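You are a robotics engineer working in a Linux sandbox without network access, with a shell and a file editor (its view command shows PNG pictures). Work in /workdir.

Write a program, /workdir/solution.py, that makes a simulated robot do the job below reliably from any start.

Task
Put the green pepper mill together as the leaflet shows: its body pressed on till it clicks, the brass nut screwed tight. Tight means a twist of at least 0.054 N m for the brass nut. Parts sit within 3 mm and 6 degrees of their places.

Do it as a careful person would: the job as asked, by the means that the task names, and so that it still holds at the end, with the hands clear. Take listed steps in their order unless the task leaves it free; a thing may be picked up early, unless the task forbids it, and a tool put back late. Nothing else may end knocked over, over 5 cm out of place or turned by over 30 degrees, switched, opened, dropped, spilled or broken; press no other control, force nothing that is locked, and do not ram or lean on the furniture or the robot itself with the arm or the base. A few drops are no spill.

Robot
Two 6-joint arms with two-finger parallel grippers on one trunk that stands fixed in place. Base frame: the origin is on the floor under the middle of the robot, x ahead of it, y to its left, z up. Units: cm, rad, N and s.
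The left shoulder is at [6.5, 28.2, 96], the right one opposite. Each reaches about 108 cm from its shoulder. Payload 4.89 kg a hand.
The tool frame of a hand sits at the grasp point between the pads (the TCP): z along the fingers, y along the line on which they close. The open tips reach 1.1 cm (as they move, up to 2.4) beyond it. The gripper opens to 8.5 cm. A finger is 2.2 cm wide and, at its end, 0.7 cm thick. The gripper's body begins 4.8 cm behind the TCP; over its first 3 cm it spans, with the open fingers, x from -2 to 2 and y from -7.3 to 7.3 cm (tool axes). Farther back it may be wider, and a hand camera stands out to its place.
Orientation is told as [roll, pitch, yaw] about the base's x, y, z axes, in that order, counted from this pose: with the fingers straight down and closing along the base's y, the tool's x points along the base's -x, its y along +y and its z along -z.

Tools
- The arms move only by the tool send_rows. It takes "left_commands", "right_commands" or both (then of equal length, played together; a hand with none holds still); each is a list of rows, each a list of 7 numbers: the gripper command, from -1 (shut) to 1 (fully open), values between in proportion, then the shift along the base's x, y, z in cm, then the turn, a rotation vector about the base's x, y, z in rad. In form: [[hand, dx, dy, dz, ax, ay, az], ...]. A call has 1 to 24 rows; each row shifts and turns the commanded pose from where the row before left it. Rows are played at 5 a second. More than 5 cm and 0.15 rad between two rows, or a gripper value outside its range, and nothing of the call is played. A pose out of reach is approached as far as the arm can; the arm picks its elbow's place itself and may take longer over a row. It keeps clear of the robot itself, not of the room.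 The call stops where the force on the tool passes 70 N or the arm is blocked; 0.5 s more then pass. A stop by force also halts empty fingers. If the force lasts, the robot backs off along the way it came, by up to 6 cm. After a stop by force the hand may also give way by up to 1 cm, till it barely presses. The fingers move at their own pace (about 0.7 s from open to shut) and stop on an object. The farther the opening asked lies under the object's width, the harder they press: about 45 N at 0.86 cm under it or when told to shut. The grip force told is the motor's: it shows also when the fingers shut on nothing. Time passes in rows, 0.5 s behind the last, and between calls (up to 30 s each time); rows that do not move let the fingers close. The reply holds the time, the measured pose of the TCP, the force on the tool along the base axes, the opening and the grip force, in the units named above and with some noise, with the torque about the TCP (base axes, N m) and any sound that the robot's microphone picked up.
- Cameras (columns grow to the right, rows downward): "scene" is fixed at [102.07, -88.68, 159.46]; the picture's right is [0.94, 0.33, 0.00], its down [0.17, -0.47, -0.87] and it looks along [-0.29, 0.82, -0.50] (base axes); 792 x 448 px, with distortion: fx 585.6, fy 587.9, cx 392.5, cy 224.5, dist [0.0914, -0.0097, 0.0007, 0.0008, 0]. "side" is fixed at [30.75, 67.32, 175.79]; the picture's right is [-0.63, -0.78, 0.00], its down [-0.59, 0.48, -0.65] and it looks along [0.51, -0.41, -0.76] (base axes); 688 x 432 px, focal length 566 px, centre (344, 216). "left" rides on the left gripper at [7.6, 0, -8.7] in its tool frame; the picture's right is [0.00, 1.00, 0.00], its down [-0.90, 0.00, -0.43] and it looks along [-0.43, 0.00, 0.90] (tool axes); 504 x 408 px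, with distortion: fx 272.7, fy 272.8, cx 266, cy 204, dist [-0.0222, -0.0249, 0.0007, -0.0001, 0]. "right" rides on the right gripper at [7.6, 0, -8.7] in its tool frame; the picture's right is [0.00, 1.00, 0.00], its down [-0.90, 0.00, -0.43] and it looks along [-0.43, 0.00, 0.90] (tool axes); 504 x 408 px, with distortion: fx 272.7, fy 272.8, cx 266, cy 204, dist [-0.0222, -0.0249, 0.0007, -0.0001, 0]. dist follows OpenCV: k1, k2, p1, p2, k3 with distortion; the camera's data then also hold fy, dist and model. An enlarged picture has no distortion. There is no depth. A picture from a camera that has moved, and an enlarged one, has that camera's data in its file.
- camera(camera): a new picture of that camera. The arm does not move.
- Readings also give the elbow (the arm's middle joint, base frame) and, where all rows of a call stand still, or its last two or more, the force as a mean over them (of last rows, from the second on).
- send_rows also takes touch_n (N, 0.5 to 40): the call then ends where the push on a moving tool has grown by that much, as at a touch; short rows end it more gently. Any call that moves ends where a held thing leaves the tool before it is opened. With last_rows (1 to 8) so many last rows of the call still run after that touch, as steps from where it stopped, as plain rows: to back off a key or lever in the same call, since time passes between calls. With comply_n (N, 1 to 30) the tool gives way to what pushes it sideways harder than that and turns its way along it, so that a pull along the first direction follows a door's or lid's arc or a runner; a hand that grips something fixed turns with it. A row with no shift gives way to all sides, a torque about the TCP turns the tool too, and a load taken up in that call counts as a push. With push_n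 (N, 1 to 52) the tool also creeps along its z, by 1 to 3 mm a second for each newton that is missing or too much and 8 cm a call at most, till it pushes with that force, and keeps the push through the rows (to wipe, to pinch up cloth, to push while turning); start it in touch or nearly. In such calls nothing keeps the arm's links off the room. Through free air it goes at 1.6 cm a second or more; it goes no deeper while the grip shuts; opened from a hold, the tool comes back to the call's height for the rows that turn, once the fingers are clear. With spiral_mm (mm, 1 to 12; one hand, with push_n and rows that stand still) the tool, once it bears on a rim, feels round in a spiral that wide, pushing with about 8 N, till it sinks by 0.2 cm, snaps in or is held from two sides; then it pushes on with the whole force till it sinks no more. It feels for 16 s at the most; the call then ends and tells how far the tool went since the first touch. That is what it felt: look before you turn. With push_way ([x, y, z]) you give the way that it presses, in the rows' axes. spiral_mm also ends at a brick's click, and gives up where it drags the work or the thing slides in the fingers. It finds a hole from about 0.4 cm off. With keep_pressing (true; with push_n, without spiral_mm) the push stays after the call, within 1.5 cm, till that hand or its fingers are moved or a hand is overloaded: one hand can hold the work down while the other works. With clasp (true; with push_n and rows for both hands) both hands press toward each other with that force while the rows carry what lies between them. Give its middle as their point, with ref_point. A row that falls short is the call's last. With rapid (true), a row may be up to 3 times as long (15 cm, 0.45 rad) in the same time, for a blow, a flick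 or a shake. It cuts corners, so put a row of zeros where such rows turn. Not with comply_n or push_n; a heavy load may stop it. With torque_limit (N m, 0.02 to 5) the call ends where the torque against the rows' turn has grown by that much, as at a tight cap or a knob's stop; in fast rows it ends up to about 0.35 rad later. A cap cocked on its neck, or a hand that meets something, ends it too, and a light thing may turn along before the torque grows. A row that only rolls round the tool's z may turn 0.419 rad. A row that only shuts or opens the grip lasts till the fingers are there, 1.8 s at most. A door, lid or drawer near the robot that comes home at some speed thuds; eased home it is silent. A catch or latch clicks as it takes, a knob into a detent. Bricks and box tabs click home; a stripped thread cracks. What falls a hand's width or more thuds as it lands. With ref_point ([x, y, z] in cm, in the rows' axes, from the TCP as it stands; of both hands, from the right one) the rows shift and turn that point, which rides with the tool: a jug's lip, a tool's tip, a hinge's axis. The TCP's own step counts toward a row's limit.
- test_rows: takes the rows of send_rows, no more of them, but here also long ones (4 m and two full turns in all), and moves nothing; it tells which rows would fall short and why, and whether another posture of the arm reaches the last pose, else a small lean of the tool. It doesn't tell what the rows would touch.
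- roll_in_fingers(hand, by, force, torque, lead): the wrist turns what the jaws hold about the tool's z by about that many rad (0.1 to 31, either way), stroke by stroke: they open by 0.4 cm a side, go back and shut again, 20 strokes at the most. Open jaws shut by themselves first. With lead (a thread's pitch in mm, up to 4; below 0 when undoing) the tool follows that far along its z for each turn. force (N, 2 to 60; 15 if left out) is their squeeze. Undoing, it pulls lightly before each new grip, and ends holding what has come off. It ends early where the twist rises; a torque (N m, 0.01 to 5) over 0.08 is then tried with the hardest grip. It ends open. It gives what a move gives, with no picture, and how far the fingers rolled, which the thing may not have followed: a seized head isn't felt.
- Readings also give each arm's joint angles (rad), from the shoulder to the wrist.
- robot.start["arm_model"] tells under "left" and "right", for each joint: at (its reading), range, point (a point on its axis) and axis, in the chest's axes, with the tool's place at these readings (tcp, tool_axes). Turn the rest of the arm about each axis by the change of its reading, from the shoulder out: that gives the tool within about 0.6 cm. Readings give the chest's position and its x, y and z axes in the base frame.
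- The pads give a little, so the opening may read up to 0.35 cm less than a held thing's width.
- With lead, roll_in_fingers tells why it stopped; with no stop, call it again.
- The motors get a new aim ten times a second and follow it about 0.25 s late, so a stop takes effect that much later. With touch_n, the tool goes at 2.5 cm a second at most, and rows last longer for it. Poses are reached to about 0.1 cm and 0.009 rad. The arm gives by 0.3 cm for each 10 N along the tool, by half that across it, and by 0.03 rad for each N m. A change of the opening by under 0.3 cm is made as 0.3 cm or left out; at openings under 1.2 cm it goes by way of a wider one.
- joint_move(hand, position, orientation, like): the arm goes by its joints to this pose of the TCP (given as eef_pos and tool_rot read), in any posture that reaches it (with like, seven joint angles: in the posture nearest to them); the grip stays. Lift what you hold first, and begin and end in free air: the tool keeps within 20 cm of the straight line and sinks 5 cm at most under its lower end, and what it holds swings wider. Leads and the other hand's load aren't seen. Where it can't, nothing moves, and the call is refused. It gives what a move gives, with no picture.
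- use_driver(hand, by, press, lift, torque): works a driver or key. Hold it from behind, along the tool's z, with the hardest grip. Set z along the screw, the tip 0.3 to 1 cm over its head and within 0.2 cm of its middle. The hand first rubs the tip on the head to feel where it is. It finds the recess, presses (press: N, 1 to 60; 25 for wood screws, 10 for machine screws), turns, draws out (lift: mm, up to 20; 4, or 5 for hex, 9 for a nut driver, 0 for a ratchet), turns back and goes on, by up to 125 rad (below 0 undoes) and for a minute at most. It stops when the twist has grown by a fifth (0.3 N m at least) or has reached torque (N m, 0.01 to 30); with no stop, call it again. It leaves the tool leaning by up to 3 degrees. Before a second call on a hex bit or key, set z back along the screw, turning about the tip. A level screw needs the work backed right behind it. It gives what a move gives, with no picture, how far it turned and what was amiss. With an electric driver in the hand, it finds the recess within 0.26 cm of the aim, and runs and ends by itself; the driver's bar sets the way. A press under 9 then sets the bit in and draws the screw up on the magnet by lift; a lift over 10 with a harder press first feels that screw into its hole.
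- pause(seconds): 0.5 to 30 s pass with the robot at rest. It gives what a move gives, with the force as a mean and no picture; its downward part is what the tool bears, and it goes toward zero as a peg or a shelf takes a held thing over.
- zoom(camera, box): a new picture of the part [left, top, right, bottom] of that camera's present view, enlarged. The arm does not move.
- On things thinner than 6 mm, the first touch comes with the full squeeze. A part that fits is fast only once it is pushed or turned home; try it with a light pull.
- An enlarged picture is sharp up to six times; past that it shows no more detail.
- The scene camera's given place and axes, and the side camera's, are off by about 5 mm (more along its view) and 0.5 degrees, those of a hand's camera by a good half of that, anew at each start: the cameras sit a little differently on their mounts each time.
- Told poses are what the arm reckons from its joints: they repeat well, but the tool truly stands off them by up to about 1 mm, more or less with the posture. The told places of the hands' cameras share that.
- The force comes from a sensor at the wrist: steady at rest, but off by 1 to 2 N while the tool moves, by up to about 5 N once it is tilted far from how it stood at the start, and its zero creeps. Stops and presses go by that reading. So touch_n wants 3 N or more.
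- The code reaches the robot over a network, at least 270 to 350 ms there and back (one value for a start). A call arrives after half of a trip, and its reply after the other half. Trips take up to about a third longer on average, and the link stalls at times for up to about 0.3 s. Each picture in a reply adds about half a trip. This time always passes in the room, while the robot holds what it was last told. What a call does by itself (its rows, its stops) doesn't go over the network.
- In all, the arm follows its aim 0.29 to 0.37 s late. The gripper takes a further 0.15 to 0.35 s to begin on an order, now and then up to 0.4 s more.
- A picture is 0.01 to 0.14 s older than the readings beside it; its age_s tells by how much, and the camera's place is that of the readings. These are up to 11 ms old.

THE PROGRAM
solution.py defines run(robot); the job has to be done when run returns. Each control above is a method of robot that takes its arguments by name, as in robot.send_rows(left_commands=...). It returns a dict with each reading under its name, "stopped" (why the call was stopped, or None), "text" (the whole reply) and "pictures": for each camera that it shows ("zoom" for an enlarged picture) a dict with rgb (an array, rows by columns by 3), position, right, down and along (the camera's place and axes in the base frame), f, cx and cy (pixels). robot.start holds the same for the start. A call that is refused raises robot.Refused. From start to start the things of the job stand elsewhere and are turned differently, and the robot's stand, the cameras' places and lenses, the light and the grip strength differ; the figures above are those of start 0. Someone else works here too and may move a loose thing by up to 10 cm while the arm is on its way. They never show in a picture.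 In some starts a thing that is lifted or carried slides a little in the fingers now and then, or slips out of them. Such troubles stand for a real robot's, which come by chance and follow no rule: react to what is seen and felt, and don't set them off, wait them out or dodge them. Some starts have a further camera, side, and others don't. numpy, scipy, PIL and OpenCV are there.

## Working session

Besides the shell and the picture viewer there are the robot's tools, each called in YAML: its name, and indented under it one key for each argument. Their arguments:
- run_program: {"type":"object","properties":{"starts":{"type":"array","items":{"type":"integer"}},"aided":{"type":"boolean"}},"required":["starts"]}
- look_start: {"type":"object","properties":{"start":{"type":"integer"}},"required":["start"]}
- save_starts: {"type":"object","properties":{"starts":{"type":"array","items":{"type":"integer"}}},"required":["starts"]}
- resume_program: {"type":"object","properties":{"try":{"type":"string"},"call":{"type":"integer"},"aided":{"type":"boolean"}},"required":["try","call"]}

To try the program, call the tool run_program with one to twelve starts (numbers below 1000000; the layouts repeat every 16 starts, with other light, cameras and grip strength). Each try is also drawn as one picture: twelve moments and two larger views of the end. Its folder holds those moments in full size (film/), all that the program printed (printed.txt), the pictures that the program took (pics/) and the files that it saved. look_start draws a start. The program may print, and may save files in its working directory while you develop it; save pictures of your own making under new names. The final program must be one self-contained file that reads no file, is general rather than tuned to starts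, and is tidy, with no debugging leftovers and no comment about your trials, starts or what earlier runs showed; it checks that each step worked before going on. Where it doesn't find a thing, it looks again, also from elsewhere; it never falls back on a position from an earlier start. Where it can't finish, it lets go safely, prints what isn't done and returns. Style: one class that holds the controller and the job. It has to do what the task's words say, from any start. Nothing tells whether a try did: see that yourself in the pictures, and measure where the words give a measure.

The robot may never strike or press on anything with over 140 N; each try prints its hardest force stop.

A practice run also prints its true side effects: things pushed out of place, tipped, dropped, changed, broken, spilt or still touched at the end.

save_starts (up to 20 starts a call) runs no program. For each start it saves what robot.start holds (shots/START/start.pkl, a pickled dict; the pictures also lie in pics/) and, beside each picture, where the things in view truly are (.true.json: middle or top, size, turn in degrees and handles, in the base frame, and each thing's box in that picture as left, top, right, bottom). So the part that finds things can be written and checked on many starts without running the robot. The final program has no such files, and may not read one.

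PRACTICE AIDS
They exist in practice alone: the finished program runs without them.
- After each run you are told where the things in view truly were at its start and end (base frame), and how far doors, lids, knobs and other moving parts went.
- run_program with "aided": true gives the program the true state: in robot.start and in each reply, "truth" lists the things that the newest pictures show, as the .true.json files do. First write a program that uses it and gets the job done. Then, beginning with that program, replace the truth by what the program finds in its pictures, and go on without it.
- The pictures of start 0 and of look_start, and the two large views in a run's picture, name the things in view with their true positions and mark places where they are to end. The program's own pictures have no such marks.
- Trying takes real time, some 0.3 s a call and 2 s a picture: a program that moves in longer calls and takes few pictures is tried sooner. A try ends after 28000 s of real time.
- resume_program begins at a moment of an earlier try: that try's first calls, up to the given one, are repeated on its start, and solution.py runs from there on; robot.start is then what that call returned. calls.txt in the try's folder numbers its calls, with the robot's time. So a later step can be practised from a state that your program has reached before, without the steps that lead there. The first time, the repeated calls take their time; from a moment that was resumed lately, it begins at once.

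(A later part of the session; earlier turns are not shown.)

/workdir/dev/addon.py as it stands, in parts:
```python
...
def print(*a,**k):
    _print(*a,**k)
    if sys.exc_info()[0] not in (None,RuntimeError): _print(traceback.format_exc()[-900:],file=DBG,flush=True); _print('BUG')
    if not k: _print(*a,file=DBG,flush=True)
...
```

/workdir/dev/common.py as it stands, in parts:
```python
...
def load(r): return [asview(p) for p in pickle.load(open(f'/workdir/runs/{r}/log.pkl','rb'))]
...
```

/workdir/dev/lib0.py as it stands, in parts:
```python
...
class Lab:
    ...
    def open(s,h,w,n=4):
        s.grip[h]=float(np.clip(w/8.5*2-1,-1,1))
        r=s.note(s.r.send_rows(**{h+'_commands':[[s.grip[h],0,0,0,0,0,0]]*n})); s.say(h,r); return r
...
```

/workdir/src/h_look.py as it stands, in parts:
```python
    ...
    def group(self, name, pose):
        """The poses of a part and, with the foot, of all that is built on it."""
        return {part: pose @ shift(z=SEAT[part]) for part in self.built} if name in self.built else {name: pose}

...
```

```bash
cd /workdir; cat src/h_look.py
```

```text
    # ------------------------------------------------------------- looking

    def in_picture(self, hand, tools, points):
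        """Pixel places, in the hand camera's own picture, of points seen from tool poses."""
        lens = self.robot.start["pictures"][hand]
        seen = mapped(self.mount[hand] @ inverted(tools), points)
        slopes = np.clip(seen[..., :2] / np.maximum(seen[..., 2:], 1), -1.1, 1.1)
        squared, (k1, k2) = dot(slopes, slopes)[..., None], lens.get("dist", (0, 0))[:2]
        return slopes * (1 + k1 * squared + k2 * squared ** 2) * lens["f"] + [lens["cx"], lens["cy"]]

    def picture_size(self, hand):
        return np.array(self.robot.start["pictures"][hand]["rgb"].shape[1::-1])

    def load_solids(self, hand, tool):
        return [solid for name, held in [self.held.get(hand, (None, None))] if name
                for solid in solids_of({name: tool @ held})]

    def under_counter(self):
        return [box(shift(self.edge + 40), (40, 200, self.level - 0.5))]

    def eye(self, hand, tools):
        return (tools @ inverted(self.mount[hand]))[..., :3, 3]

    def look(self, hand, points=None, margin=0.8):
        """A picture from a hand's camera, enlarged to some points or else of all that it sees."""
        size = self.picture_size(hand)
        centre = half = size / 2
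        if points is not None:
            pixels = self.in_picture(hand, self.tool(hand), np.vstack([points + margin * way for way in np.eye(3)]
                                                                      + [points - margin * way for way in np.eye(3)]))
            low, high = np.clip(pixels.min(0), 0, size), np.clip(pixels.max(0), 0, size)
            half = half * np.clip(max((high - low) / size), 1 / 6, 1)
            centre = np.clip((low + high) / 2, half, size - half)
        picture = self.robot.zoom(camera=hand, box=np.round([*(centre - half), *(centre + half)]).astype(int).tolist())
        picture = picture["pictures"]["zoom"]
        view = {key: picture[key] for key in ("rgb", "f", "cx", "cy")}
        view.update(told=camera_pose(picture), opening=self.opening(hand))
        self.correct(hand, view)
        self.bias[hand] = view["tool"][:3, 3] - self.reading[hand + "_eef_pos"]
        return view

    def correct(self, hand, view):
        """Give a view the camera's true pose, as far as it is known."""
        pose = shift(z=self.height_error[hand]) @ view["told"] @ self.camera_error[hand]
        tool = pose @ self.mount[hand]
        view.update(pose=pose, tool=tool, hiders=hand_solids(tool, view["opening"]) + self.load_solids(hand, tool))
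        view["counter tones"] = self.counter_tones.get(hand)

    def visibility(self, hand, tool, targets):
        """The share of the targets' outsides that a hand's camera would see from a tool pose."""
        points = outline_of(targets)
        pixels = self.in_picture(hand, tool, points)
        seen = ((pixels > 8) & (pixels < self.picture_size(hand) - 8)).all(-1)
        lines = points[:, None] + (self.eye(hand, tool) - points)[:, None] * np.linspace(0.03, 0.9, 36)[:, None]
        others = without(self.things, *targets, *(name for name, _ in self.held.values()))
        hiders = hand_solids(tool, self.opening(hand)) + self.load_solids(hand, tool)
        for solid in hiders + solids_of(others) + self.furniture + self.under_counter():
            seen &= distance(lines, solid).min(1) > 0
        return seen.mean()

    def go_to_see(self, hand, targets, near, ranges=(24, 30), unlike=None, lowest=0.0):
        """Bring the camera to where it sees the targets well: near one tool pose, from another side than a second."""
        points = outline_of(targets)
        centre = (points.min(0) + points.max(0)) / 2
        stances = [near - shift(*near[:3, 3]) + np.eye(4)]
        stances += [pointing(tilt, azimuth) for tilt in (0, 20, 40) for azimuth in range(0, 360, 30)]
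        sights = [inverted(self.mount[hand]) @ shift(*(far * unit(np.array([across, down, 1]))))
                  for far in ranges for across in (-0.4, 0, 0.4) for down in (-0.15, 0.15, 0.4)]
        tools = np.array([shift(*centre) @ stance @ shift(*-sight[:3, 3]) for stance in stances for sight in sights])
        joints = joints_for(SIDE[hand], tools)
        costs = length((joints - joints_for(SIDE[hand], near)) * JOINT_LEVER)
        costs += 60 * length(rotation_between(tools, near)) + 25 * self.travel_risk(hand, joints)
        costs += 400 * (np.minimum(tools[:, 2, 3], self.eye(hand, tools)[:, 2]) < lowest)
        if unlike is not None:
            apart = length(unit(self.eye(hand, tools) - centre) - unit(self.eye(hand, unlike) - centre))
            costs += 400 * np.maximum(0.6 - apart, 0)
        best = (400.0, None)
        for k in np.argsort(costs):
            if costs[k] < best[0]:
                best = min(best, (costs[k] + 150 * (1 - self.visibility(hand, tools[k], targets)), k))
        require(best[1] is not None, f"the {hand} hand finds no place to look from")
        self.go(hand, tools[best[1]])

    def overview(self, hand):
        """Pictures of the whole counter from above."""
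        views = []
        for x, y, tilt, azimuth in SURVEY:
            self.go(hand, shift(x, y * SIDE[hand], SURVEY_HEIGHT) @ pointing(tilt, azimuth * SIDE[hand]))
            views.append(self.look(hand))
        return views

    def calibrate_hand(self, hand):
        """Find how the camera sits, from the counter's grain and from the open fingers."""
        self.park(OTHER[hand])
        self.set_opening(hand, FULL_OPENING)
        views = self.overview(hand)
        self.camera_error[hand], level, agreeing = calibrate(views, self.level)
        require(agreeing > 40, f"the {hand} camera can't measure the counter")
        if not self.counter_tones:
            self.level = level
        self.height_error[hand] = self.level - level
        grid = level_grid(np.arange(68, 88, 0.5), np.arange(-20, 20, 0.5), self.level)
        self.counter_tones[hand] = np.median(np.concatenate(
            [values[valid] for values, valid in (from_above(view, tones(view), grid) for view in views)]), 0)
        tool = self.tool(hand)
        fingers = self.look(hand, mapped(tool, np.reshape(PAD_LINES, (-1, 3))), margin=0.8)
        found, support = fit(wire_shape(PAD_LINES), fingers["tool"], [dict(fingers, hiders=())],
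                             (0.4, 0.4, 0.4, 0, 0, 0))
        found = found if support > 0.5 else tool
        found[:3, :3] = tool[:3, :3]
        self.mount[hand] = inverted(fingers["pose"]) @ found
        for view in views:
            self.correct(hand, view)
        return views

    def map_counter(self):
        """Calibrate both cameras, and find the counter, what stands round it, and every part."""
        views = [view for hand in ("right", "left") for view in self.calibrate_hand(hand)]
        bare = colour_map(views, "counter", self.level)
        self.edge, self.free_counter = counter_edge(bare), open_counter(bare)
        self.counter = [box(shift(self.edge + 39, 0, self.level / 2), (40, 200, self.level / 2))]
        self.fence_off(self.edge)
        leaflet = leaflet_pose(views, self.level, self.edge)
        if leaflet is not None:
            self.furniture.append(wedge(leaflet, *LEAFLET))
        self.take_stock("left", views)

    def fence_off(self, rearmost):
        """Keep the hands from the back of the counter, where other things stand, except as far as the parts lie."""
        self.furniture[:2] = [box(shift(max(self.edge + back, rearmost + room) + 20, 0, self.level), (20, 200, height))
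                              for back, room, height in ((30, 1.5, 6.5), (38, 6, 30))]

    def take_stock(self, hand, views=()):
        """Find the mill and all loose parts; for those that one hand doesn't find, the other looks too."""
        missing = [name for name in SEARCH_ORDER if name not in self.built[1:]]
        for hand, views in ((hand, views), (OTHER[hand], ())):
            if missing:
                self.park(OTHER[hand])
                views = views or self.overview(hand)
                for _, x, y, _ in sightings(views, "rack", self.level)[:1]:
                    self.things["rack"] = shift(x, y, self.level)
                missing = [name for name in missing if not self.identify(hand, name, views)]
        require(not missing, f"the {' and the '.join(missing)} can't be seen")
        self.fence_off(outline_of(without(self.things, "rack"))[:, 0].max())

    def group(self, name, pose):
        """The poses of a part and, with the foot, of all that is built on it."""
        return {part: pose @ shift(z=SEAT[part]) for part in self.built} if name in self.built else {name: pose}

    def site(self):
        return shift(*self.things["foot"][:3, 3])

    def seat(self, name):
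        return self.things["foot"] @ shift(z=SEAT[name])

    def mill(self):
        return self.group("foot", self.things["foot"])

    def is_on_mill(self, name, pose):
        return bool(self.built) and name != "foot" and length((middle(name, pose) - self.things["foot"][:3, 3])[:2]) < 2

    def fit_part(self, name, pose, views, reach, tipping=0.0):
        """(pose, support) of a part near a pose; it stays at rest unless it may tip."""
        parts = self.group(name, np.eye(4))
        turning = min(0.2 * reach, 0.14) if is_lying(pose) or "shaft" in parts else 0.0
        lengthwise = reach * (4 if name == "shaft" and is_lying(pose) else 1)
        pivot = shift(*middle(name, pose)) @ turn("z", np.arctan2(pose[1, 2], pose[0, 2]))
        others = without(apart_from(self.things, name, pose), *parts, *(part for part, _ in self.held.values()))
        hiders = solids_of(others) + self.under_counter()
        if name == "spring" and not tipping:
            return fit_coils(pose, views, reach, hiders)
        return fit(turned_shape(*((part, place[2, 3]) for part, place in parts.items())), pose, views,
                   (lengthwise, reach, 0.1 + tipping, tipping, tipping, turning), pivot, hiders)

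    def guesses(self, name, views):
        """For each place where a part may be, the poses that it may have there."""
        on_mill = name in self.things and self.is_on_mill(name, self.things[name])
        if name in self.things and not on_mill:
            yield [self.things[name]]
        lying = [rest for rest in rests(name) if is_lying(rest)]
        for _, x, y, yaw in sightings(views, "body" if name == "foot" and "body" in self.built else name, self.level):
            if name in self.built:
                poses = [np.eye(4)]
            elif yaw is not None:
                poses = [turn("z", way) @ shift(ahead) @ rest for ahead in (0, -1.8, 1.8) for rest in lying
                         for way in (yaw, yaw + np.pi)]
            elif name == "shaft":
                poses = [shift(z=SHAFT_IN_RACK) @ turn("z", way) for way in np.radians([0, 22, 45, 67])]
            else:
                poses = [rest for rest in rests(name) if not is_lying(rest)]
                ways = AZIMUTHS[7:18:2] if name == "spring" else AZIMUTHS[::2]
                poses += [turn("z", way) @ rest for rest in lying for way in ways if name != "body"]
            poses = [shift(x, y, self.level) @ pose for pose in poses]
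            if self.is_vacant(name, poses[0]) and not self.is_on_mill(name, poses[0]):
                yield poses
        if on_mill:
            yield [shift(z=height) @ self.seat(name) for height in (0, 0.8)]

    def is_vacant(self, name, pose):
        """Whether a part can be at this pose: on the counter, and not inside another thing."""
        taken = solids_of(without(self.things, "rack", *self.group(name, pose))) + self.furniture[1:]
        point = middle(name, pose)
        free = point[0] > self.edge - 1 and all(distance(point, solid) > 0 for solid in taken)
        return free or self.is_on_mill(name, pose)

    def sure(self, name):
        """The support that leaves no doubt about a part, or about the mill so far."""
        return SURE[name if name not in self.built[:-1] else "mill"]

    def examine(self, hand, name, poses, views):
        """Add a close picture of a place, from a new side; gives (support, pose) of the guess that fits best there."""
        target, best = self.group(name, poses[0]), (0.0, poses[0])
        reach = 1.4 if "body" in target else 0.6
        if views or self.visibility(hand, self.tool(hand), target) < 0.9:
            self.go_to_see(hand, target, self.tool(hand), (38, 44), views[0]["tool"] if views else None,
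                           lowest=self.level + SHAFT_TIP + 5)
        views.append(self.look(hand, outline_of(target), margin=1 + 2 * reach))
        for count, pose in enumerate(poses):
            for share in (1, 0.5):
                pose, support = self.fit_part(name, pose, views, share * reach, 0.15 * self.is_on_mill(name, pose))
            if self.is_vacant(name, pose):
                best = max(best, (support + 0.05 * (lean(pose) < 10), pose), key=first)
            if count and best[0] > self.sure(name) and name != "shaft" and len(views) == 1:
                break
        return best

    def identify(self, hand, name, views):
        """Look closely at the places where a part may be; tells whether it was found."""
        best, sure = (0.0, None), self.sure(name)
        for poses in self.guesses(name, views):
            close = []
            support, pose = self.examine(hand, name, poses, close)
            if name in LOOK_ALIKE and support > 0.75 * sure and (is_lying(pose) or support < 0.72):
                support, pose = self.examine(hand, name, poses, close)
            best = max(best, (support, pose), key=first)
            if support > sure:
                break
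        if best[0] > 0.75 * sure:
            self.things.update(self.group(name, best[1]))
        return best[0] > 0.75 * sure

    def track(self, hand, name, views, reach):
        """Add a picture of a loose part, or of the mill so far, to those taken; tells whether it is there."""
        views.append(self.look(hand, outline_of(self.group(name, self.things[name])), margin=0.6 + reach))
        tipping = 0.1 * self.is_on_mill(name, self.things[name])
        pose, support = self.fit_part(name, self.things[name], views, reach, tipping)
        if is_lying(pose) and name in ("ring", "nut"):
            centre = shift(*middle(name, pose))
            end_for_end, rival = self.fit_part(name, centre @ turn("z", np.pi) @ inverted(centre) @ pose, views, reach)
            if rival > support + 0.07:
                self.things[name] = end_for_end
                return False
        _, support = self.fit_part(name, pose, views[-1:], 0.02, 0.05 * tipping)
        if support < 0.55 * self.sure(name):
            return False
        self.things.update(self.group(name, pose))
        return True

    def locate_mill(self, hand, near):
        """Measure the mill's place from two sides; if it has been moved, look round for it first."""
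        for last_try in (False, True):
            before, views = self.things["foot"], []
            for reach in (0.5, 0.2):
                self.go_to_see(hand, self.mill(), near, unlike=views[0]["tool"] if views else None)
                if not self.track(hand, "foot", views, reach):
                    break
            else:
                return
            require(not last_try and self.identify(hand, "foot", [self.look(hand)]), "the mill isn't where it was")
            near = shift(*(self.things["foot"] - before)[:3, 3]) @ near

    def picture_of_hold(self, hand, margin=0.8):
        name, held = self.held[hand]
        points = outline_of({name: np.eye(4)}) * [1, 1, min(1, 8 / HEIGHT[name])]
        view = self.look(hand, mapped(self.tool(hand) @ held, points), margin)
        others = apart_from(self.things, name, view["tool"] @ held)
        view["hiders"] = hand_solids(view["tool"], view["opening"]) + solids_of(others)
        return view

    def learn_hold(self, hand):
        """Note how a part that has just been gripped looks between the fingers."""
        if self.held[hand][0] == "spring":
            return
        view, (name, held) = self.picture_of_hold(hand), self.held[hand]
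        shape = turned_shape((name, 0.0))
        pose, _ = fit(shape, view["tool"] @ held, [view], (0.02, 0.04, 0.02, 0.004, 0.004, 0.004), view["tool"])
        self.held[hand], self.imprint = (name, inverted(view["tool"]) @ pose), imprint(shape, pose, view)

    def check_hold(self, hand):
        """See how the held part sits now: as before, slid along its axis, or slid and turned between the pads."""
        if self.held[hand][0] == "spring":
            return
        view, (name, held) = self.picture_of_hold(hand), self.held[hand]
        fits = [fit(self.imprint, view["tool"] @ held, [view], spread, view["tool"] @ contact(name, held))
                for spread in (KEPT, SLID, SWUNG)]
        pose, support = fits[np.argmax(np.nan_to_num([support for _, support in fits]) - [0, 0.05, 0.12])]
        self.held[hand] = name, inverted(view["tool"]) @ pose
        if not support > 0.58:
            self.find_hold(hand)

    def find_hold(self, hand):
        """Search a wider picture for a held part that has slid or swung far."""
        view, (name, held) = self.picture_of_hold(hand, 3.5), self.held[hand]
        pose, pivot = view["tool"] @ held, view["tool"] @ contact(name, held)
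        guesses = [(pivot @ turn("y", angle) @ inverted(pivot) @ pose, SWUNG) for angle in (0, 0.35, -0.35, 0.7, -0.7)]
        guesses += [(shift(*far * way) @ pose, spread) for far in (0.8, 1.6, 2.4, 3.2) for way, spread in
                    ((pose[:3, 2], SLID), (-pose[:3, 2], SLID), (-UP, SWUNG))]
        shape = turned_shape((name, 0.0))
        fits = [fit(shape, guess, [view], spread, pivot) for guess, spread in [(pose, KEPT), *guesses]]
        handicaps = [0] + [0.05 if spread == SLID else 0.1 for _, spread in guesses]
        pose, _ = fits[np.argmax(np.nan_to_num([support for _, support in fits]) - handicaps)]
        self.held[hand] = name, inverted(view["tool"]) @ pose
        self.learn_hold(hand)
```

```bash
cd /workdir; for r in 116 120 124; do echo "=== $r"; grep -n "Trouble\|left the tool\|heard\|Not done" runs/037_start$r/dbg.txt | cut -c1-170| head -14; done; ls runs/037_start116
```

```text
=== 116
78:      heard : snap
79:      stopped send_rows stopped in row 3 (right hand): the held thing left the tool; the commanded pose is now the measured one
113:      stopped send_rows stopped in row 7 (left hand): the held thing left the tool; the commanded pose is now the measured one
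114:      heard : thud, thud
115:Trouble: the nut slipped out of the fingers.
119:Trouble: the nut can't be seen.
123:Trouble: the nut can't be seen.
127:Trouble: the nut can't be seen.
131:Trouble: the nut can't be seen.
132:Not done: put on the nut, tighten the nut.
=== 120
68:      heard : snap
69:      stopped send_rows stopped in row 3 (right hand): the held thing left the tool; the commanded pose is now the measured one
91:      heard : thud
92:      stopped send_rows stopped in row 7 (right hand): the held thing left the tool; the commanded pose is now the measured one
93:      heard : thud
94:Trouble: the top slipped out of the fingers.
99:Trouble: the top can't be seen.
104:Trouble: the top can't be seen.
109:Trouble: the top can't be seen.
114:Trouble: the top can't be seen.
115:Not done: put on the top, put on the nut, tighten the nut.
=== 124
78:      heard : snap
79:      stopped send_rows stopped in row 4 (left hand): the held thing left the tool; the commanded pose is now the measured one
100:      heard : thud
101:      stopped send_rows stopped in row 8 (left hand): the held thing left the tool; the commanded pose is now the measured one
102:Trouble: the top slipped out of the fingers.
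106:Trouble: no hand can get at the top.
110:Trouble: no hand can get at the top.
114:Trouble: no hand can get at the top.
118:Trouble: no hand can get at the top.
119:Not done: put on the top, put on the nut, tighten the nut.
calls.txt
dbg.txt
film
film.png
log.pkl
pics
printed.txt
solution.py
state122.pkl
state150.pkl
state183.pkl
state194.pkl
state227.pkl
state259.pkl
state33.pkl
state386.pkl
state58.pkl
state89.pkl
```

```bash
cd /workdir; for r in runs/03[1-7]_*; do grep -H -B7 "slipped out" $r/dbg.txt | grep "pick\|left the tool\|slipped\|heard" | sed 's/runs\///; s/dbg.txt//; s/the commanded.*//; s/stopped send_rows stopped//; s/  */ /g' | cut -c1-120; done
```

```text
032_start39/- in row 3 (right hand): the held thing left the tool; 
032_start39/-[192|374] pick guide right tilt 0 world 0 [63.45 0.43 94.44]
032_start39/- in row 3 (right hand): the held thing left the tool; 
032_start39/:Trouble: the guide slipped out of the fingers.
033_start49/-[64|120] pick ring right tilt 42 world 42 [ 73.37 -18.59 93.72]
033_start49/- in row 3 (right hand): the held thing left the tool; 
033_start49/:Trouble: the ring slipped out of the fingers.
033_start56/- heard : thud
033_start56/- in row 12 (right hand): the held thing left the tool; 
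033_start56/:Trouble: the ring slipped out of the fingers.
034_start65/-[130|236] pick ring right tilt 42 world 42 [ 72.77 -18.25 93.57]
034_start65/- in row 3 (right hand): the held thing left the tool; 
034_start65/:Trouble: the ring slipped out of the fingers.
035_start100/- heard : thud
035_start100/- in row 14 (right hand): the held thing left the tool; 
035_start100/:Trouble: the spring slipped out of the fingers.
035_start103/-[35|59] pick foot right tilt 20 world 20 [76.5 5.72 94.22]
035_start103/- in row 9 (right hand): the held thing left the tool; 
035_start103/:Trouble: the foot slipped out of the fingers.
035_start106/- heard : thud
035_start106/- heard : thud, thud, thud, thud
035_start106/- in row 1 (right hand): the held thing left the tool; 
035_start106/:Trouble: the spring slipped out of the fingers.
035_start108/-[264|509] pick nut right tilt 20 world 20 [86.43 -8.43 92.85]
035_start108/- in row 3 (right hand): the held thing left the tool; 
035_start108/:Trouble: the nut slipped out of the fingers.
035_start108/- heard : thud
035_start108/- in row 7 (right hand): the held thing left the tool; 
035_start108/:Trouble: the nut slipped out of the fingers.
037_start112/- heard : thud
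037_start112/- in row 5 (right hand): the held thing left the tool; 
037_start112/:Trouble: the nut slipped out of the fingers.
037_start114/-[288|574] pick nut left tilt 40 world 40 [84.38 23.09 92.81]
037_start114/- in row 3 (left hand): the held thing left the tool; 
037_start114/:Trouble: the nut slipped out of the fingers.
037_start114/-[320|633] pick nut left tilt 52 world 52 [82.14 26.45 93.11]
037_start114/- in row 12 (left hand): the held thing left the tool; 
037_start114/:Trouble: the nut slipped out of the fingers.
037_start116/- in row 7 (left hand): the held thing left the tool; 
037_start116/- heard : thud, thud
037_start116/:Trouble: the nut slipped out of the fingers.
037_start117/-[117|220] pick spring right tilt 42 world 42 [ 58.17 -12.22 93.33]
037_start117/- in row 1 (right hand): the held thing left the tool; 
037_start117/:Trouble: the spring slipped out of the fingers.
037_start117/- heard : thud
037_start117/- in row 3 (right hand): the held thing left the tool; 
037_start117/:Trouble: the guide slipped out of the fingers.
037_start117/- heard : thud
037_start117/- in row 10 (right hand): the held thing left the tool; 
037_start117/:Trouble: the nut slipped out of the fingers.
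037_start120/- heard : thud
037_start120/- in row 7 (right hand): the held thing left the tool; 
037_start120/- heard : thud
037_start120/:Trouble: the top slipped out of the fingers.
037_start124/- heard : thud
037_start124/- in row 8 (left hand): the held thing left the tool; 
037_start124/:Trouble: the top slipped out of the fingers.
```

```bash
cd /workdir; sed -n 100,118p runs/037_start116/dbg.txt | cut -c1-150; sed -n 255,275p runs/037_start116/calls.txt | cut -c1-200
```

```text
    track foot #81 [0.54 0.54] err[0.18 0.11 0.07] lean 0/0
    track foot #82 [0.55 0.58] err[0.17 0.09 0.1 ] lean 0/0
    hold #83 [0.74 0.79 0.8 ]  [ 0.02 -0.   -0.04] 0.1 err[0.22 0.12 0.12] lean 0/0
    hold #84 [0.79 0.79 0.78]  [-0. -0. -0.] 0.0 err[0.25 0.07 0.11] lean 0/0
   [256|514] lowered, short 0.06 [-0.7, -0.4, 0.5] [ 73.77  -2.71 103.2 ]
   [259|518] seated top True #85 [0.68] err[0.17 0.09 0.1 ] lean 0/0
[259|518] == add nut
[259|518] pick nut left tilt 40 world 40 [72.75  4.84 93.27]
    track nut #86 [0.7  0.71] err[-0.09  0.01  0.19] lean 0/0
    track nut #87 [0.73 0.75] err[-0.08  0.    0.18] lean 0/0
    track nut #88 [0.74 0.76] err[-0.07 -0.01  0.17] lean 0/0
    opening 2.16 40.0
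    hold #90 [0.92 0.92 0.92]  [ 0. -0.  0.] 0.0 err[-0.06  0.04  0.21] lean 0/0
      stopped send_rows stopped in row 7 (left hand): the held thing left the tool; the commanded pose is now the measured one
      heard : thud, thud
Trouble: the nut slipped out of the fingers.
[289|573] identify foot True #96+1 [0.45 0.44] err[0.11 0.09 0.24] lean 0/0
[289|573] identify nut False #97+0 [] true [68.7, 4.5, 1.1]
[304|605] identify nut False #102+2 [0.43 0.43 0.43] true [68.7, 4.5, 1.1]
255 509.7 s send_rows
256 513.9 s send_rows
257 515.5 s send_rows
258 517.5 s send_rows
259 517.8 s zoom
260 522.2 s send_rows
261 524.0 s send_rows
262 528.1 s send_rows
263 528.4 s zoom
264 530.5 s send_rows
265 530.9 s zoom
266 532.3 s send_rows
267 535.7 s send_rows
268 536.0 s zoom
269 537.6 s send_rows
270 539.5 s send_rows
271 539.9 s zoom
272 541.7 s send_rows
273 542.0 s zoom
274 544.6 s send_rows
275 546.5 s pause
```

```bash
cd /workdir; cat > dev/t_slips.py <<'E'
import glob,re,pickle,numpy as np,sys
for r in sorted(glob.glob(sys.argv[1] if len(sys.argv)>1 else 'runs/03[2-9]_*')):
    try: L=open(r+'/dbg.txt').read().split('\n')
    except: continue
    idx=[i for i,l in enumerate(L) if 'slipped out' in l]
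    if not idx: continue
    log=pickle.load(open(r+'/log.pkl','rb'))
    for i in idx:
        name=L[i].split()[2]
        p=[l for l in L[:i] if '] pick' in l][-1]; n0=int(re.match(r'\[(\d+)',p).group(1))
        row=[re.search(r'row (\d+)',l).group(1) for l in L[i-3:i] if 'left the tool' in l]
        held=[e for e in log if e['n']>n0 and e['held']]
        k=0
        ents=[e for e in log if e['n']>n0]
        j=next(a for a,e in enumerate(ents) if e['held']); j2=next(a for a,e in enumerate(ents) if a>j and not e['held']) if name!='spring' else None
        if name=='spring':
            before=ents[2]['truth'][name]; tags=[]; after=next((e['truth'][name] for e in ents[8:] if e['truth'][name]['n']==e['n']),None)
        else:
            before=ents[j]['truth'][name]; tags=[e['tag'] for e in ents[j:j2]]
            after=next((e['truth'][name] for e in ents[j2:] if e['truth'][name]['n']==e['n']),None)
        foot=ents[0]['things']['foot'][:2,3].round(0)
        print(r[5:],name,p.split('pick')[1].split('[')[0],'row',row,tags,before['centre'],'->',after and (after['centre'],after.get('tilt')),'mill',foot)
E
python3 dev/t_slips.py; grep -l "mill isn't\|identify foot" runs/03*/dbg.txt | wc -l
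```

```text
032_start39 guide  guide right tilt 0 world 0  row ['3'] ['hold'] [63.6, 0.5, 91.3] -> ([63.6, -0.4, 91.3], 0) mill [ 78. -15.]
033_start49 ring  ring right tilt 42 world 42  row ['3'] ['hold'] [73.6, -17.8, 90.9] -> ([72.2, -17.3, 90.9], 0) mill [71.  0.]
033_start56 ring  ring right tilt 50 world 40  row ['12'] ['hold', 'hold', 'track', 'track', 'hold', 'hold', 'hold', 'hold', 'hold', 'hold', 'hold', 'hold', 'track', 'track', 'hold', 'hold', 'hold', 'hold', 'hold', 'hold', 'hold'] [61.2, -17.7, 91.8] -> ([71.7, -0.8, 93.1], 174) mill [72. -1.]
034_start65 ring  ring right tilt 42 world 42  row ['3'] ['hold'] [73.6, -17.8, 90.9] -> ([73.5, -17.8, 90.9], 0) mill [70.  2.]
60Traceback (most recent call last):
  File "/workdir/dev/t_slips.py", line 15, in <module>
    j=next(a for a,e in enumerate(ents) if e['held']); j2=next(a for a,e in enumerate(ents) if a>j and not e['held']) if name!='spring' else None
StopIteration
```

```bash
cd /workdir; python3 - <<'E'
s=open('dev/t_slips.py').read()
s=s.replace("j=next(a for a,e in enumerate(ents) if e['held']); j2=next(a for a,e in enumerate(ents) if a>j and not e['held']) if name!='spring' else None","j=next((a for a,e in enumerate(ents) if e['held']),0); j2=next((a for a,e in enumerate(ents) if a>j and not e['held']),0)")
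open('dev/t_slips.py','w').write(s)
E
python3 dev/t_slips.py 'runs/03[5-9]_*' 2>&1 | cut -c1-200
```

```text
035_start100 spring  spring right tilt 42 world 42  row ['14'] [] [83.5, 8.2, 91.2] -> ([79.3, -0.7, 90.7], 90) mill [74. -3.]
035_start103 foot  foot right tilt 20 world 20  row ['9'] ['hold', 'hold'] [76.4, 5.6, 91.3] -> ([77.0, -15.5, 91.3], 0) mill [77.  6.]
035_start106 spring  spring right tilt 42 world 42  row ['1'] [] [66.5, -18.5, 91.2] -> ([-15.7, 54.5, 0.7], 90) mill [64. -4.]
035_start108 nut  nut right tilt 20 world 20  row ['3'] ['hold'] [86.5, -8.3, 90.8] -> ([77.8, -9.0, 90.8], 0) mill [73.  5.]
035_start108 nut  nut right tilt 20 world 20  row ['7'] ['hold', 'hold'] [77.8, -8.9, 90.8] -> ([80.8, -11.8, 90.9], 1) mill [73.  4.]
037_start112 nut  nut right tilt 20 world 20  row ['5'] ['hold', 'hold'] [83.6, 0.7, 90.8] -> ([80.9, 5.4, 90.8], 0) mill [73. 12.]
037_start114 nut  nut left tilt 40 world 40  row ['3'] ['hold'] [84.5, 23.0, 90.8] -> ([82.4, 27.5, 90.8], 180) mill [ 67. -10.]
037_start114 nut  nut left tilt 52 world 52  row ['12'] ['hold', 'hold'] [82.4, 27.5, 90.8] -> ([69.6, 22.0, 91.1], 90) mill [ 68. -10.]
037_start116 nut  nut left tilt 40 world 40  row ['7'] ['hold', 'hold'] [73.0, 4.2, 90.8] -> ([68.7, 4.5, 1.1], 90) mill [74. -3.]
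037_start117 spring  spring right tilt 42 world 42  row ['1'] [] [58.8, -12.2, 91.2] -> ([58.0, -9.7, 90.7], 90) mill [72. -5.]
037_start117 guide  guide right tilt 20 world 20  row ['3'] ['hold', 'hold'] [69.4, -13.3, 91.3] -> ([77.9, -17.0, 91.3], 0) mill [72. -5.]
037_start117 nut  nut right tilt 0 world 0  row ['10'] ['hold', 'hold'] [61.8, -25.2, 90.8] -> ([69.6, -15.4, 90.8], 0) mill [72. -5.]
037_start120 top  top right tilt 20 world 20  row ['7'] ['hold', 'hold'] [65.8, 11.7, 92.2] -> ([-6.3, 36.7, 2.2], 180) mill [72. -1.]
037_start124 top  top left tilt 0 world 0  row ['8'] ['hold', 'hold'] [76.9, 24.4, 92.2] -> ([79.5, 37.1, 92.5], 7) mill [74.  4.]
```

```bash
cd /workdir; python3 - <<'E'
import glob,re
for r in sorted(glob.glob('runs/0[23]*_*')):
    try: L=open(r+'/dbg.txt').read().split('\n')
    except: continue
    step=''
    for i,l in enumerate(L):
        if '==' in l: step=l
        if 'identify foot' in l and 'track foot' in L[i-1]: print(r,step,'|',L[i-1][:70],'|',l[:60])
        if "isn't where" in l and r[5:8]>='031': print('   ',r,step,l, [x for x in L[i-5:i] if 'track' in x].__len__())
E
```

```text
    runs/031_start33 [167|304] == add guide Trouble: the guide isn't where it was. 1
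    runs/031_start46 [146|283] == add body Trouble: the top isn't where it was. 1
    runs/032_start37 [170|337] == add body Trouble: the body isn't where it was. 2
    runs/032_start38 [95|177] == add spring Trouble: the spring isn't where it was. 2
    runs/032_start39 [192|374] == add guide Trouble: the guide isn't where it was. 3
    runs/032_start4 [33|48] == place_foot Trouble: the foot isn't where it was. 2
    runs/032_start40 [165|314] == add guide Trouble: the guide isn't where it was. 3
    runs/032_start45 [147|274] == add body Trouble: the body isn't where it was. 2
    runs/033_start49 [297|551] == add guide Trouble: the guide isn't where it was. 3
    runs/033_start50 [119|215] == add spring Trouble: the spring isn't where it was. 1
    runs/033_start50 [369|715] == add top Trouble: the top isn't where it was. 2
    runs/035_start103 [239|473] == add top Trouble: the top isn't where it was. 2
runs/035_start108 [351|664] == tighten |     track foot #125 [0.36 0.26] err[-0.09 -0.11 -0.05] lean 0/0 | [362|681] identify foot True #127+3 [0.39 0.28 0.27] err[-0.
    runs/035_start108 [351|664] == tighten Trouble: the mill isn't where it was. 4
runs/035_start108 [351|664] == tighten |     track foot #139 [0.35 0.25] err[-0.09 -0.09 -0.04] lean 0/0 | [393|740] identify foot True #141+3 [0.28 0.26 0.09] err[ 0.
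    runs/035_start108 [351|664] == tighten Trouble: the mill isn't where it was. 4
    runs/035_start109 [190|394] == add guide Trouble: the guide isn't where it was. 1
    runs/035_start110 [87|164] == add ring Trouble: the ring isn't where it was. 2
    runs/036_start100 [120|286] == add spring Trouble: the spring isn't where it was. 0
    runs/037_start114 [88|168] == add ring Trouble: the ring isn't where it was. 2
```

```bash
cd /workdir; cp -r src src_037; cat dev/sub.py; cat build.sh; cat src/b_geom.py | sed -n 1,200p
```

```text
def sub(f,*pairs):
    s=open(f).read()
    for a,b in pairs:
        assert a in s,(f,a)
        s=s.replace(a,b)
    open(f,'w').write(s)
#!/bin/bash
cd /workdir; cat src/[a-z]_*.py > solution.py
[ "$1" = dev ] && cat dev/addon.py >> solution.py
python -c "import ast;ast.parse(open('/workdir/solution.py').read())" && wc -l solution.py

# ------------------------------------------------------------------ geometry

def shift(x=0.0, y=0.0, z=0.0):
    pose = np.eye(4)
    pose[:3, 3] = x, y, z
    return pose


def turn(axis, angle):
    """Pose, or poses, turned about an axis through the origin."""
    angle = np.asarray(angle, float)
    axis = np.eye(3)["xyz".index(axis)] if isinstance(axis, str) else axis
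    pose = np.tile(np.eye(4), angle.shape + (1, 1))
    rotation = Rotation.from_rotvec(angle.reshape(-1, 1) * axis).as_matrix()
    pose[..., :3, :3] = rotation.reshape(angle.shape + (3, 3))
    return pose


def mapped(pose, points):
    """Points (n, 3) of a frame, or of several frames, in the frame above."""
    return points @ np.swapaxes(pose[..., :3, :3], -1, -2) + pose[..., None, :3, 3]


def inverted(pose):
    return np.linalg.inv(pose)


def length(vectors):
    return np.linalg.norm(vectors, axis=-1)


def unit(vectors):
    return vectors / (length(vectors)[..., None] + 1e-12)


def dot(a, b):
    return np.sum(a * b, axis=-1)


def rotation_between(start, end):
    return Rotation.from_matrix(end[..., :3, :3] @ np.swapaxes(start[..., :3, :3], -1, -2)).as_rotvec()


def lean(pose):
    """Angle of a frame's z from the vertical, in degrees."""
    return float(np.degrees(np.arccos(np.clip(pose[2, 2], -1, 1))))


def is_lying(pose):
    return 10 < lean(pose) < 170


def heading(pose):
    return float(np.arctan2(pose[1, 0], pose[0, 0]))


def pointing(tilt, azimuth):
    """The tool tilted from straight down, camera underneath, toward an azimuth (degrees)."""
    return turn("z", np.radians(azimuth)) @ turn("y", -np.radians(tilt)) @ DOWNWARD


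def box(pose, half):
    return "box", inverted(pose), np.array(half, float)


def cylinder(pose, radius, bottom, top):
    return "cylinder", inverted(pose @ shift(z=(bottom + top) / 2)), np.array([radius, (top - bottom) / 2])


def wedge(pose, *size):
    return "wedge", inverted(pose), np.array(size)


def distance(points, solid):
    """Signed distance of points from a box, a cylinder or a wedge."""
    kind, to_local, size = solid
    x, y, z = np.moveaxis(points @ to_local[:3, :3].T + to_local[:3, 3], -1, 0)
    if kind == "cylinder":
        gaps = [np.hypot(x, y) - size[0], abs(z) - size[1]]
    elif kind == "wedge":
        depth, half, height, ridge = size
        slopes = [(s * (x - ridge) * height + (z - height) * (depth - s * ridge)) / np.hypot(depth - s * ridge, height)
                  for s in (-1, 1)]
        gaps = [np.max([*slopes, z - height], axis=0), abs(y) - half]
    else:
        gaps = [abs(x) - size[0], abs(y) - size[1], abs(z) - size[2]]
    outside = np.sqrt(sum(np.maximum(gap, 0) ** 2 for gap in gaps))
    return outside + np.minimum(functools.reduce(np.maximum, gaps), 0)


# ------------------------------------------------------------- arm and hand

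SHOULDER = np.array([6.0, 42.0, 96.0])
UPPER_ARM, FOREARM, WRIST_OFFSET, WRIST_LINK, HAND_LENGTH = 42.5, 39.2, 13.4, 10.0, 24.2
JOINT_LEVER = np.array([70.0, 50.0, 40.0, 25.0, 25.0, 12.0])

# Among the spheres that cover an arm and its hand: the arm's, those below its elbow, the hand's bulky ones.
ARM, LOWER_ARM, BULKY = slice(0, 27), slice(0, 14), slice(27, 41)


def arm_plane(swing):
    forward = np.stack([np.cos(swing), np.sin(swing), np.zeros_like(swing)], -1)
    return forward, np.cross(UP, forward)


def joints_for(side, poses):
    """Swing, shoulder, elbow, wrist pitch, wrist yaw and roll; the elbow is 0 out of reach."""
    x, z = poses[..., :3, 0], poses[..., :3, 2]
    wrist = poses[..., :3, 3] - HAND_LENGTH * z - SHOULDER * [1, side, 1]
    span = np.maximum(length(wrist[..., :2]), WRIST_OFFSET)
    swing = np.arctan2(wrist[..., 1], wrist[..., 0]) + side * np.arcsin(WRIST_OFFSET / span)
    forward, normal = arm_plane(swing)
    link = unit(np.cross(z, normal))
    reach = wrist - WRIST_LINK * link
    out, up = dot(reach, forward), reach[..., 2]
    elbow = np.arccos(np.clip((out ** 2 + up ** 2 - UPPER_ARM ** 2 - FOREARM ** 2) / (2 * UPPER_ARM * FOREARM), -1, 1))
    shoulder = np.arctan2(out, up) - np.arctan2(FOREARM * np.sin(elbow), UPPER_ARM + FOREARM * np.cos(elbow))
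    pitch = np.arctan2(-link[..., 2], dot(link, forward))
    yaw = np.arccos(np.clip(-side * dot(z, normal), -1, 1))
    roll = np.arctan2(side * dot(np.cross(z, link), x), -dot(link, x))
    return np.stack([swing, shoulder, elbow, pitch, yaw, roll], -1)


def arm_at(side, joints):
    """The tool's poses and the centres and radii of spheres that cover the arm."""
    swing, shoulder, elbow, pitch, yaw, roll = (joints[..., i, None] for i in range(6))
    forward, normal = arm_plane(swing[..., 0])
    inward = -side * normal
    base = SHOULDER * [1, side, 1]
    knee = base + UPPER_ARM * (np.sin(shoulder) * forward + np.cos(shoulder) * UP)
    end = knee + FOREARM * (np.sin(shoulder + elbow) * forward + np.cos(shoulder + elbow) * UP)
    link = np.cos(pitch) * forward - np.sin(pitch) * UP
    z = np.cos(yaw) * inward + np.sin(yaw) * np.cross(normal, link)
    x = -np.cos(roll) * link + side * np.sin(roll) * np.cross(z, link)
    corner = end + WRIST_OFFSET * inward
    wrist = corner + WRIST_LINK * link
    poses = np.tile(np.eye(4), joints.shape[:-1] + (1, 1))
    poses[..., :3, :] = np.stack([x, np.cross(z, x), z, wrist + HAND_LENGTH * z], -1)
    spheres = [(knee + (end - knee) * t + 0.7 * inward, 5.2) for t in np.linspace(0.1, 0.9, 9)]
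    spheres += [(end + t * inward, 5.5) for t in (-1.5, 2, 6, 10, 13.4)]
    spheres += [(knee + t * inward, 7.0) for t in (2, 8, 14)]
    spheres += [(corner + t * link, 5.3) for t in (-1.5, 3.5, 7, 11)]
    spheres += [(wrist + t * z, 5.2) for t in (-2, 2, 5.5, 9, 12)] + [(knee + 1.07 * (end - knee), 5.4)]
    return poses, np.stack([c for c, _ in spheres], -2), np.array([r for _, r in spheres])


def joint_room(joints):
    """How far a posture stays from joint limits and singularities, scaled like a gap in cm."""
    _, shoulder, elbow, pitch, yaw, roll = np.moveaxis(joints, -1, 0)
    return np.min([10 * (elbow - 0.2), 10 * (2.7 - elbow), 5 * (yaw - 0.35), 5 * (2.75 - yaw),
                   10 * (2.95 - abs(roll)), 10 * (2.0 - abs(pitch)), 10 * (1.6 - abs(shoulder))], axis=0)


def finger_reach(opening):
    return float(np.interp(opening, [0, 2, 4, 6, 8.5], [2.45, 2.47, 2.3, 1.94, 1.15]))


@functools.lru_cache(None)
def hand_spheres(opening):
    """Rows of x, y, z and radius in the tool frame; the first rows are the bulky parts."""
    tip, half = finger_reach(opening), opening / 2
    spheres = [(x, y, z, 2.3) for x, z in ((7.6, -9.3), (8.0, -10.6), (4.6, -10.5)) for y in (-0.7, 0.7)]
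    spheres += [(-4.1, y, z, 2.1) for y in (-0.6, 0.6) for z in (-9.1, -11.2)]
    spheres += [(0, y, -7.0, 2.6) for y in (-3, 0, 3)] + [(0, 0, -10.5, 4.0)]
    for s in (-1, 1):
        spheres += [(x, s * (half + 0.35), tip - z, 0.4) for x in (-0.75, 0, 0.75) for z in (0.4, 1.3, 2.3, 3.3)]
        spheres += [(x, s * (half + y), tip - 0.05, 0.05) for x in (-1.05, 1.05) for y in (0.05, 0.65)]
        for x in (-0.65, 0.65):
            spheres += [(x, s * (half + 0.85), tip - z, 0.75) for z in (1.5, 2.8)]
            spheres += [(x, s * (half + y), tip - z, 1.2) for y, z in ((1.1, 4.6), (2.2, 5.6))]
            spheres += [(x, s * (3.2 + 0.65 * half), -4.8, 1.5), (x, s * (5.0 + 0.27 * half), -7.4, 1.7)]
    return np.array(spheres, float)


def hand_solids(tool, opening):
    """Boxes for what of the hand may hide things from its own camera."""
    tip, half = finger_reach(opening), opening / 2
    solids = [box(tool @ shift(z=-7.5), (2.1, 7.5, 2.9))]
    for s in (-1, 1):
        solids.append(box(tool @ shift(0, s * (half + 0.37), tip - 1.9), (1.15, 0.42, 1.95)))
        solids.append(box(tool @ shift(0, s * (half + 1.1), tip - 2.6), (1.2, 0.55, 1.9)))
        solids.append(box(tool @ shift(0, s * (half / 2 + 3.2), tip - 5.8), (2.0, 3.7 - half / 2 + 0.5, 2.1)))
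    return solids
```

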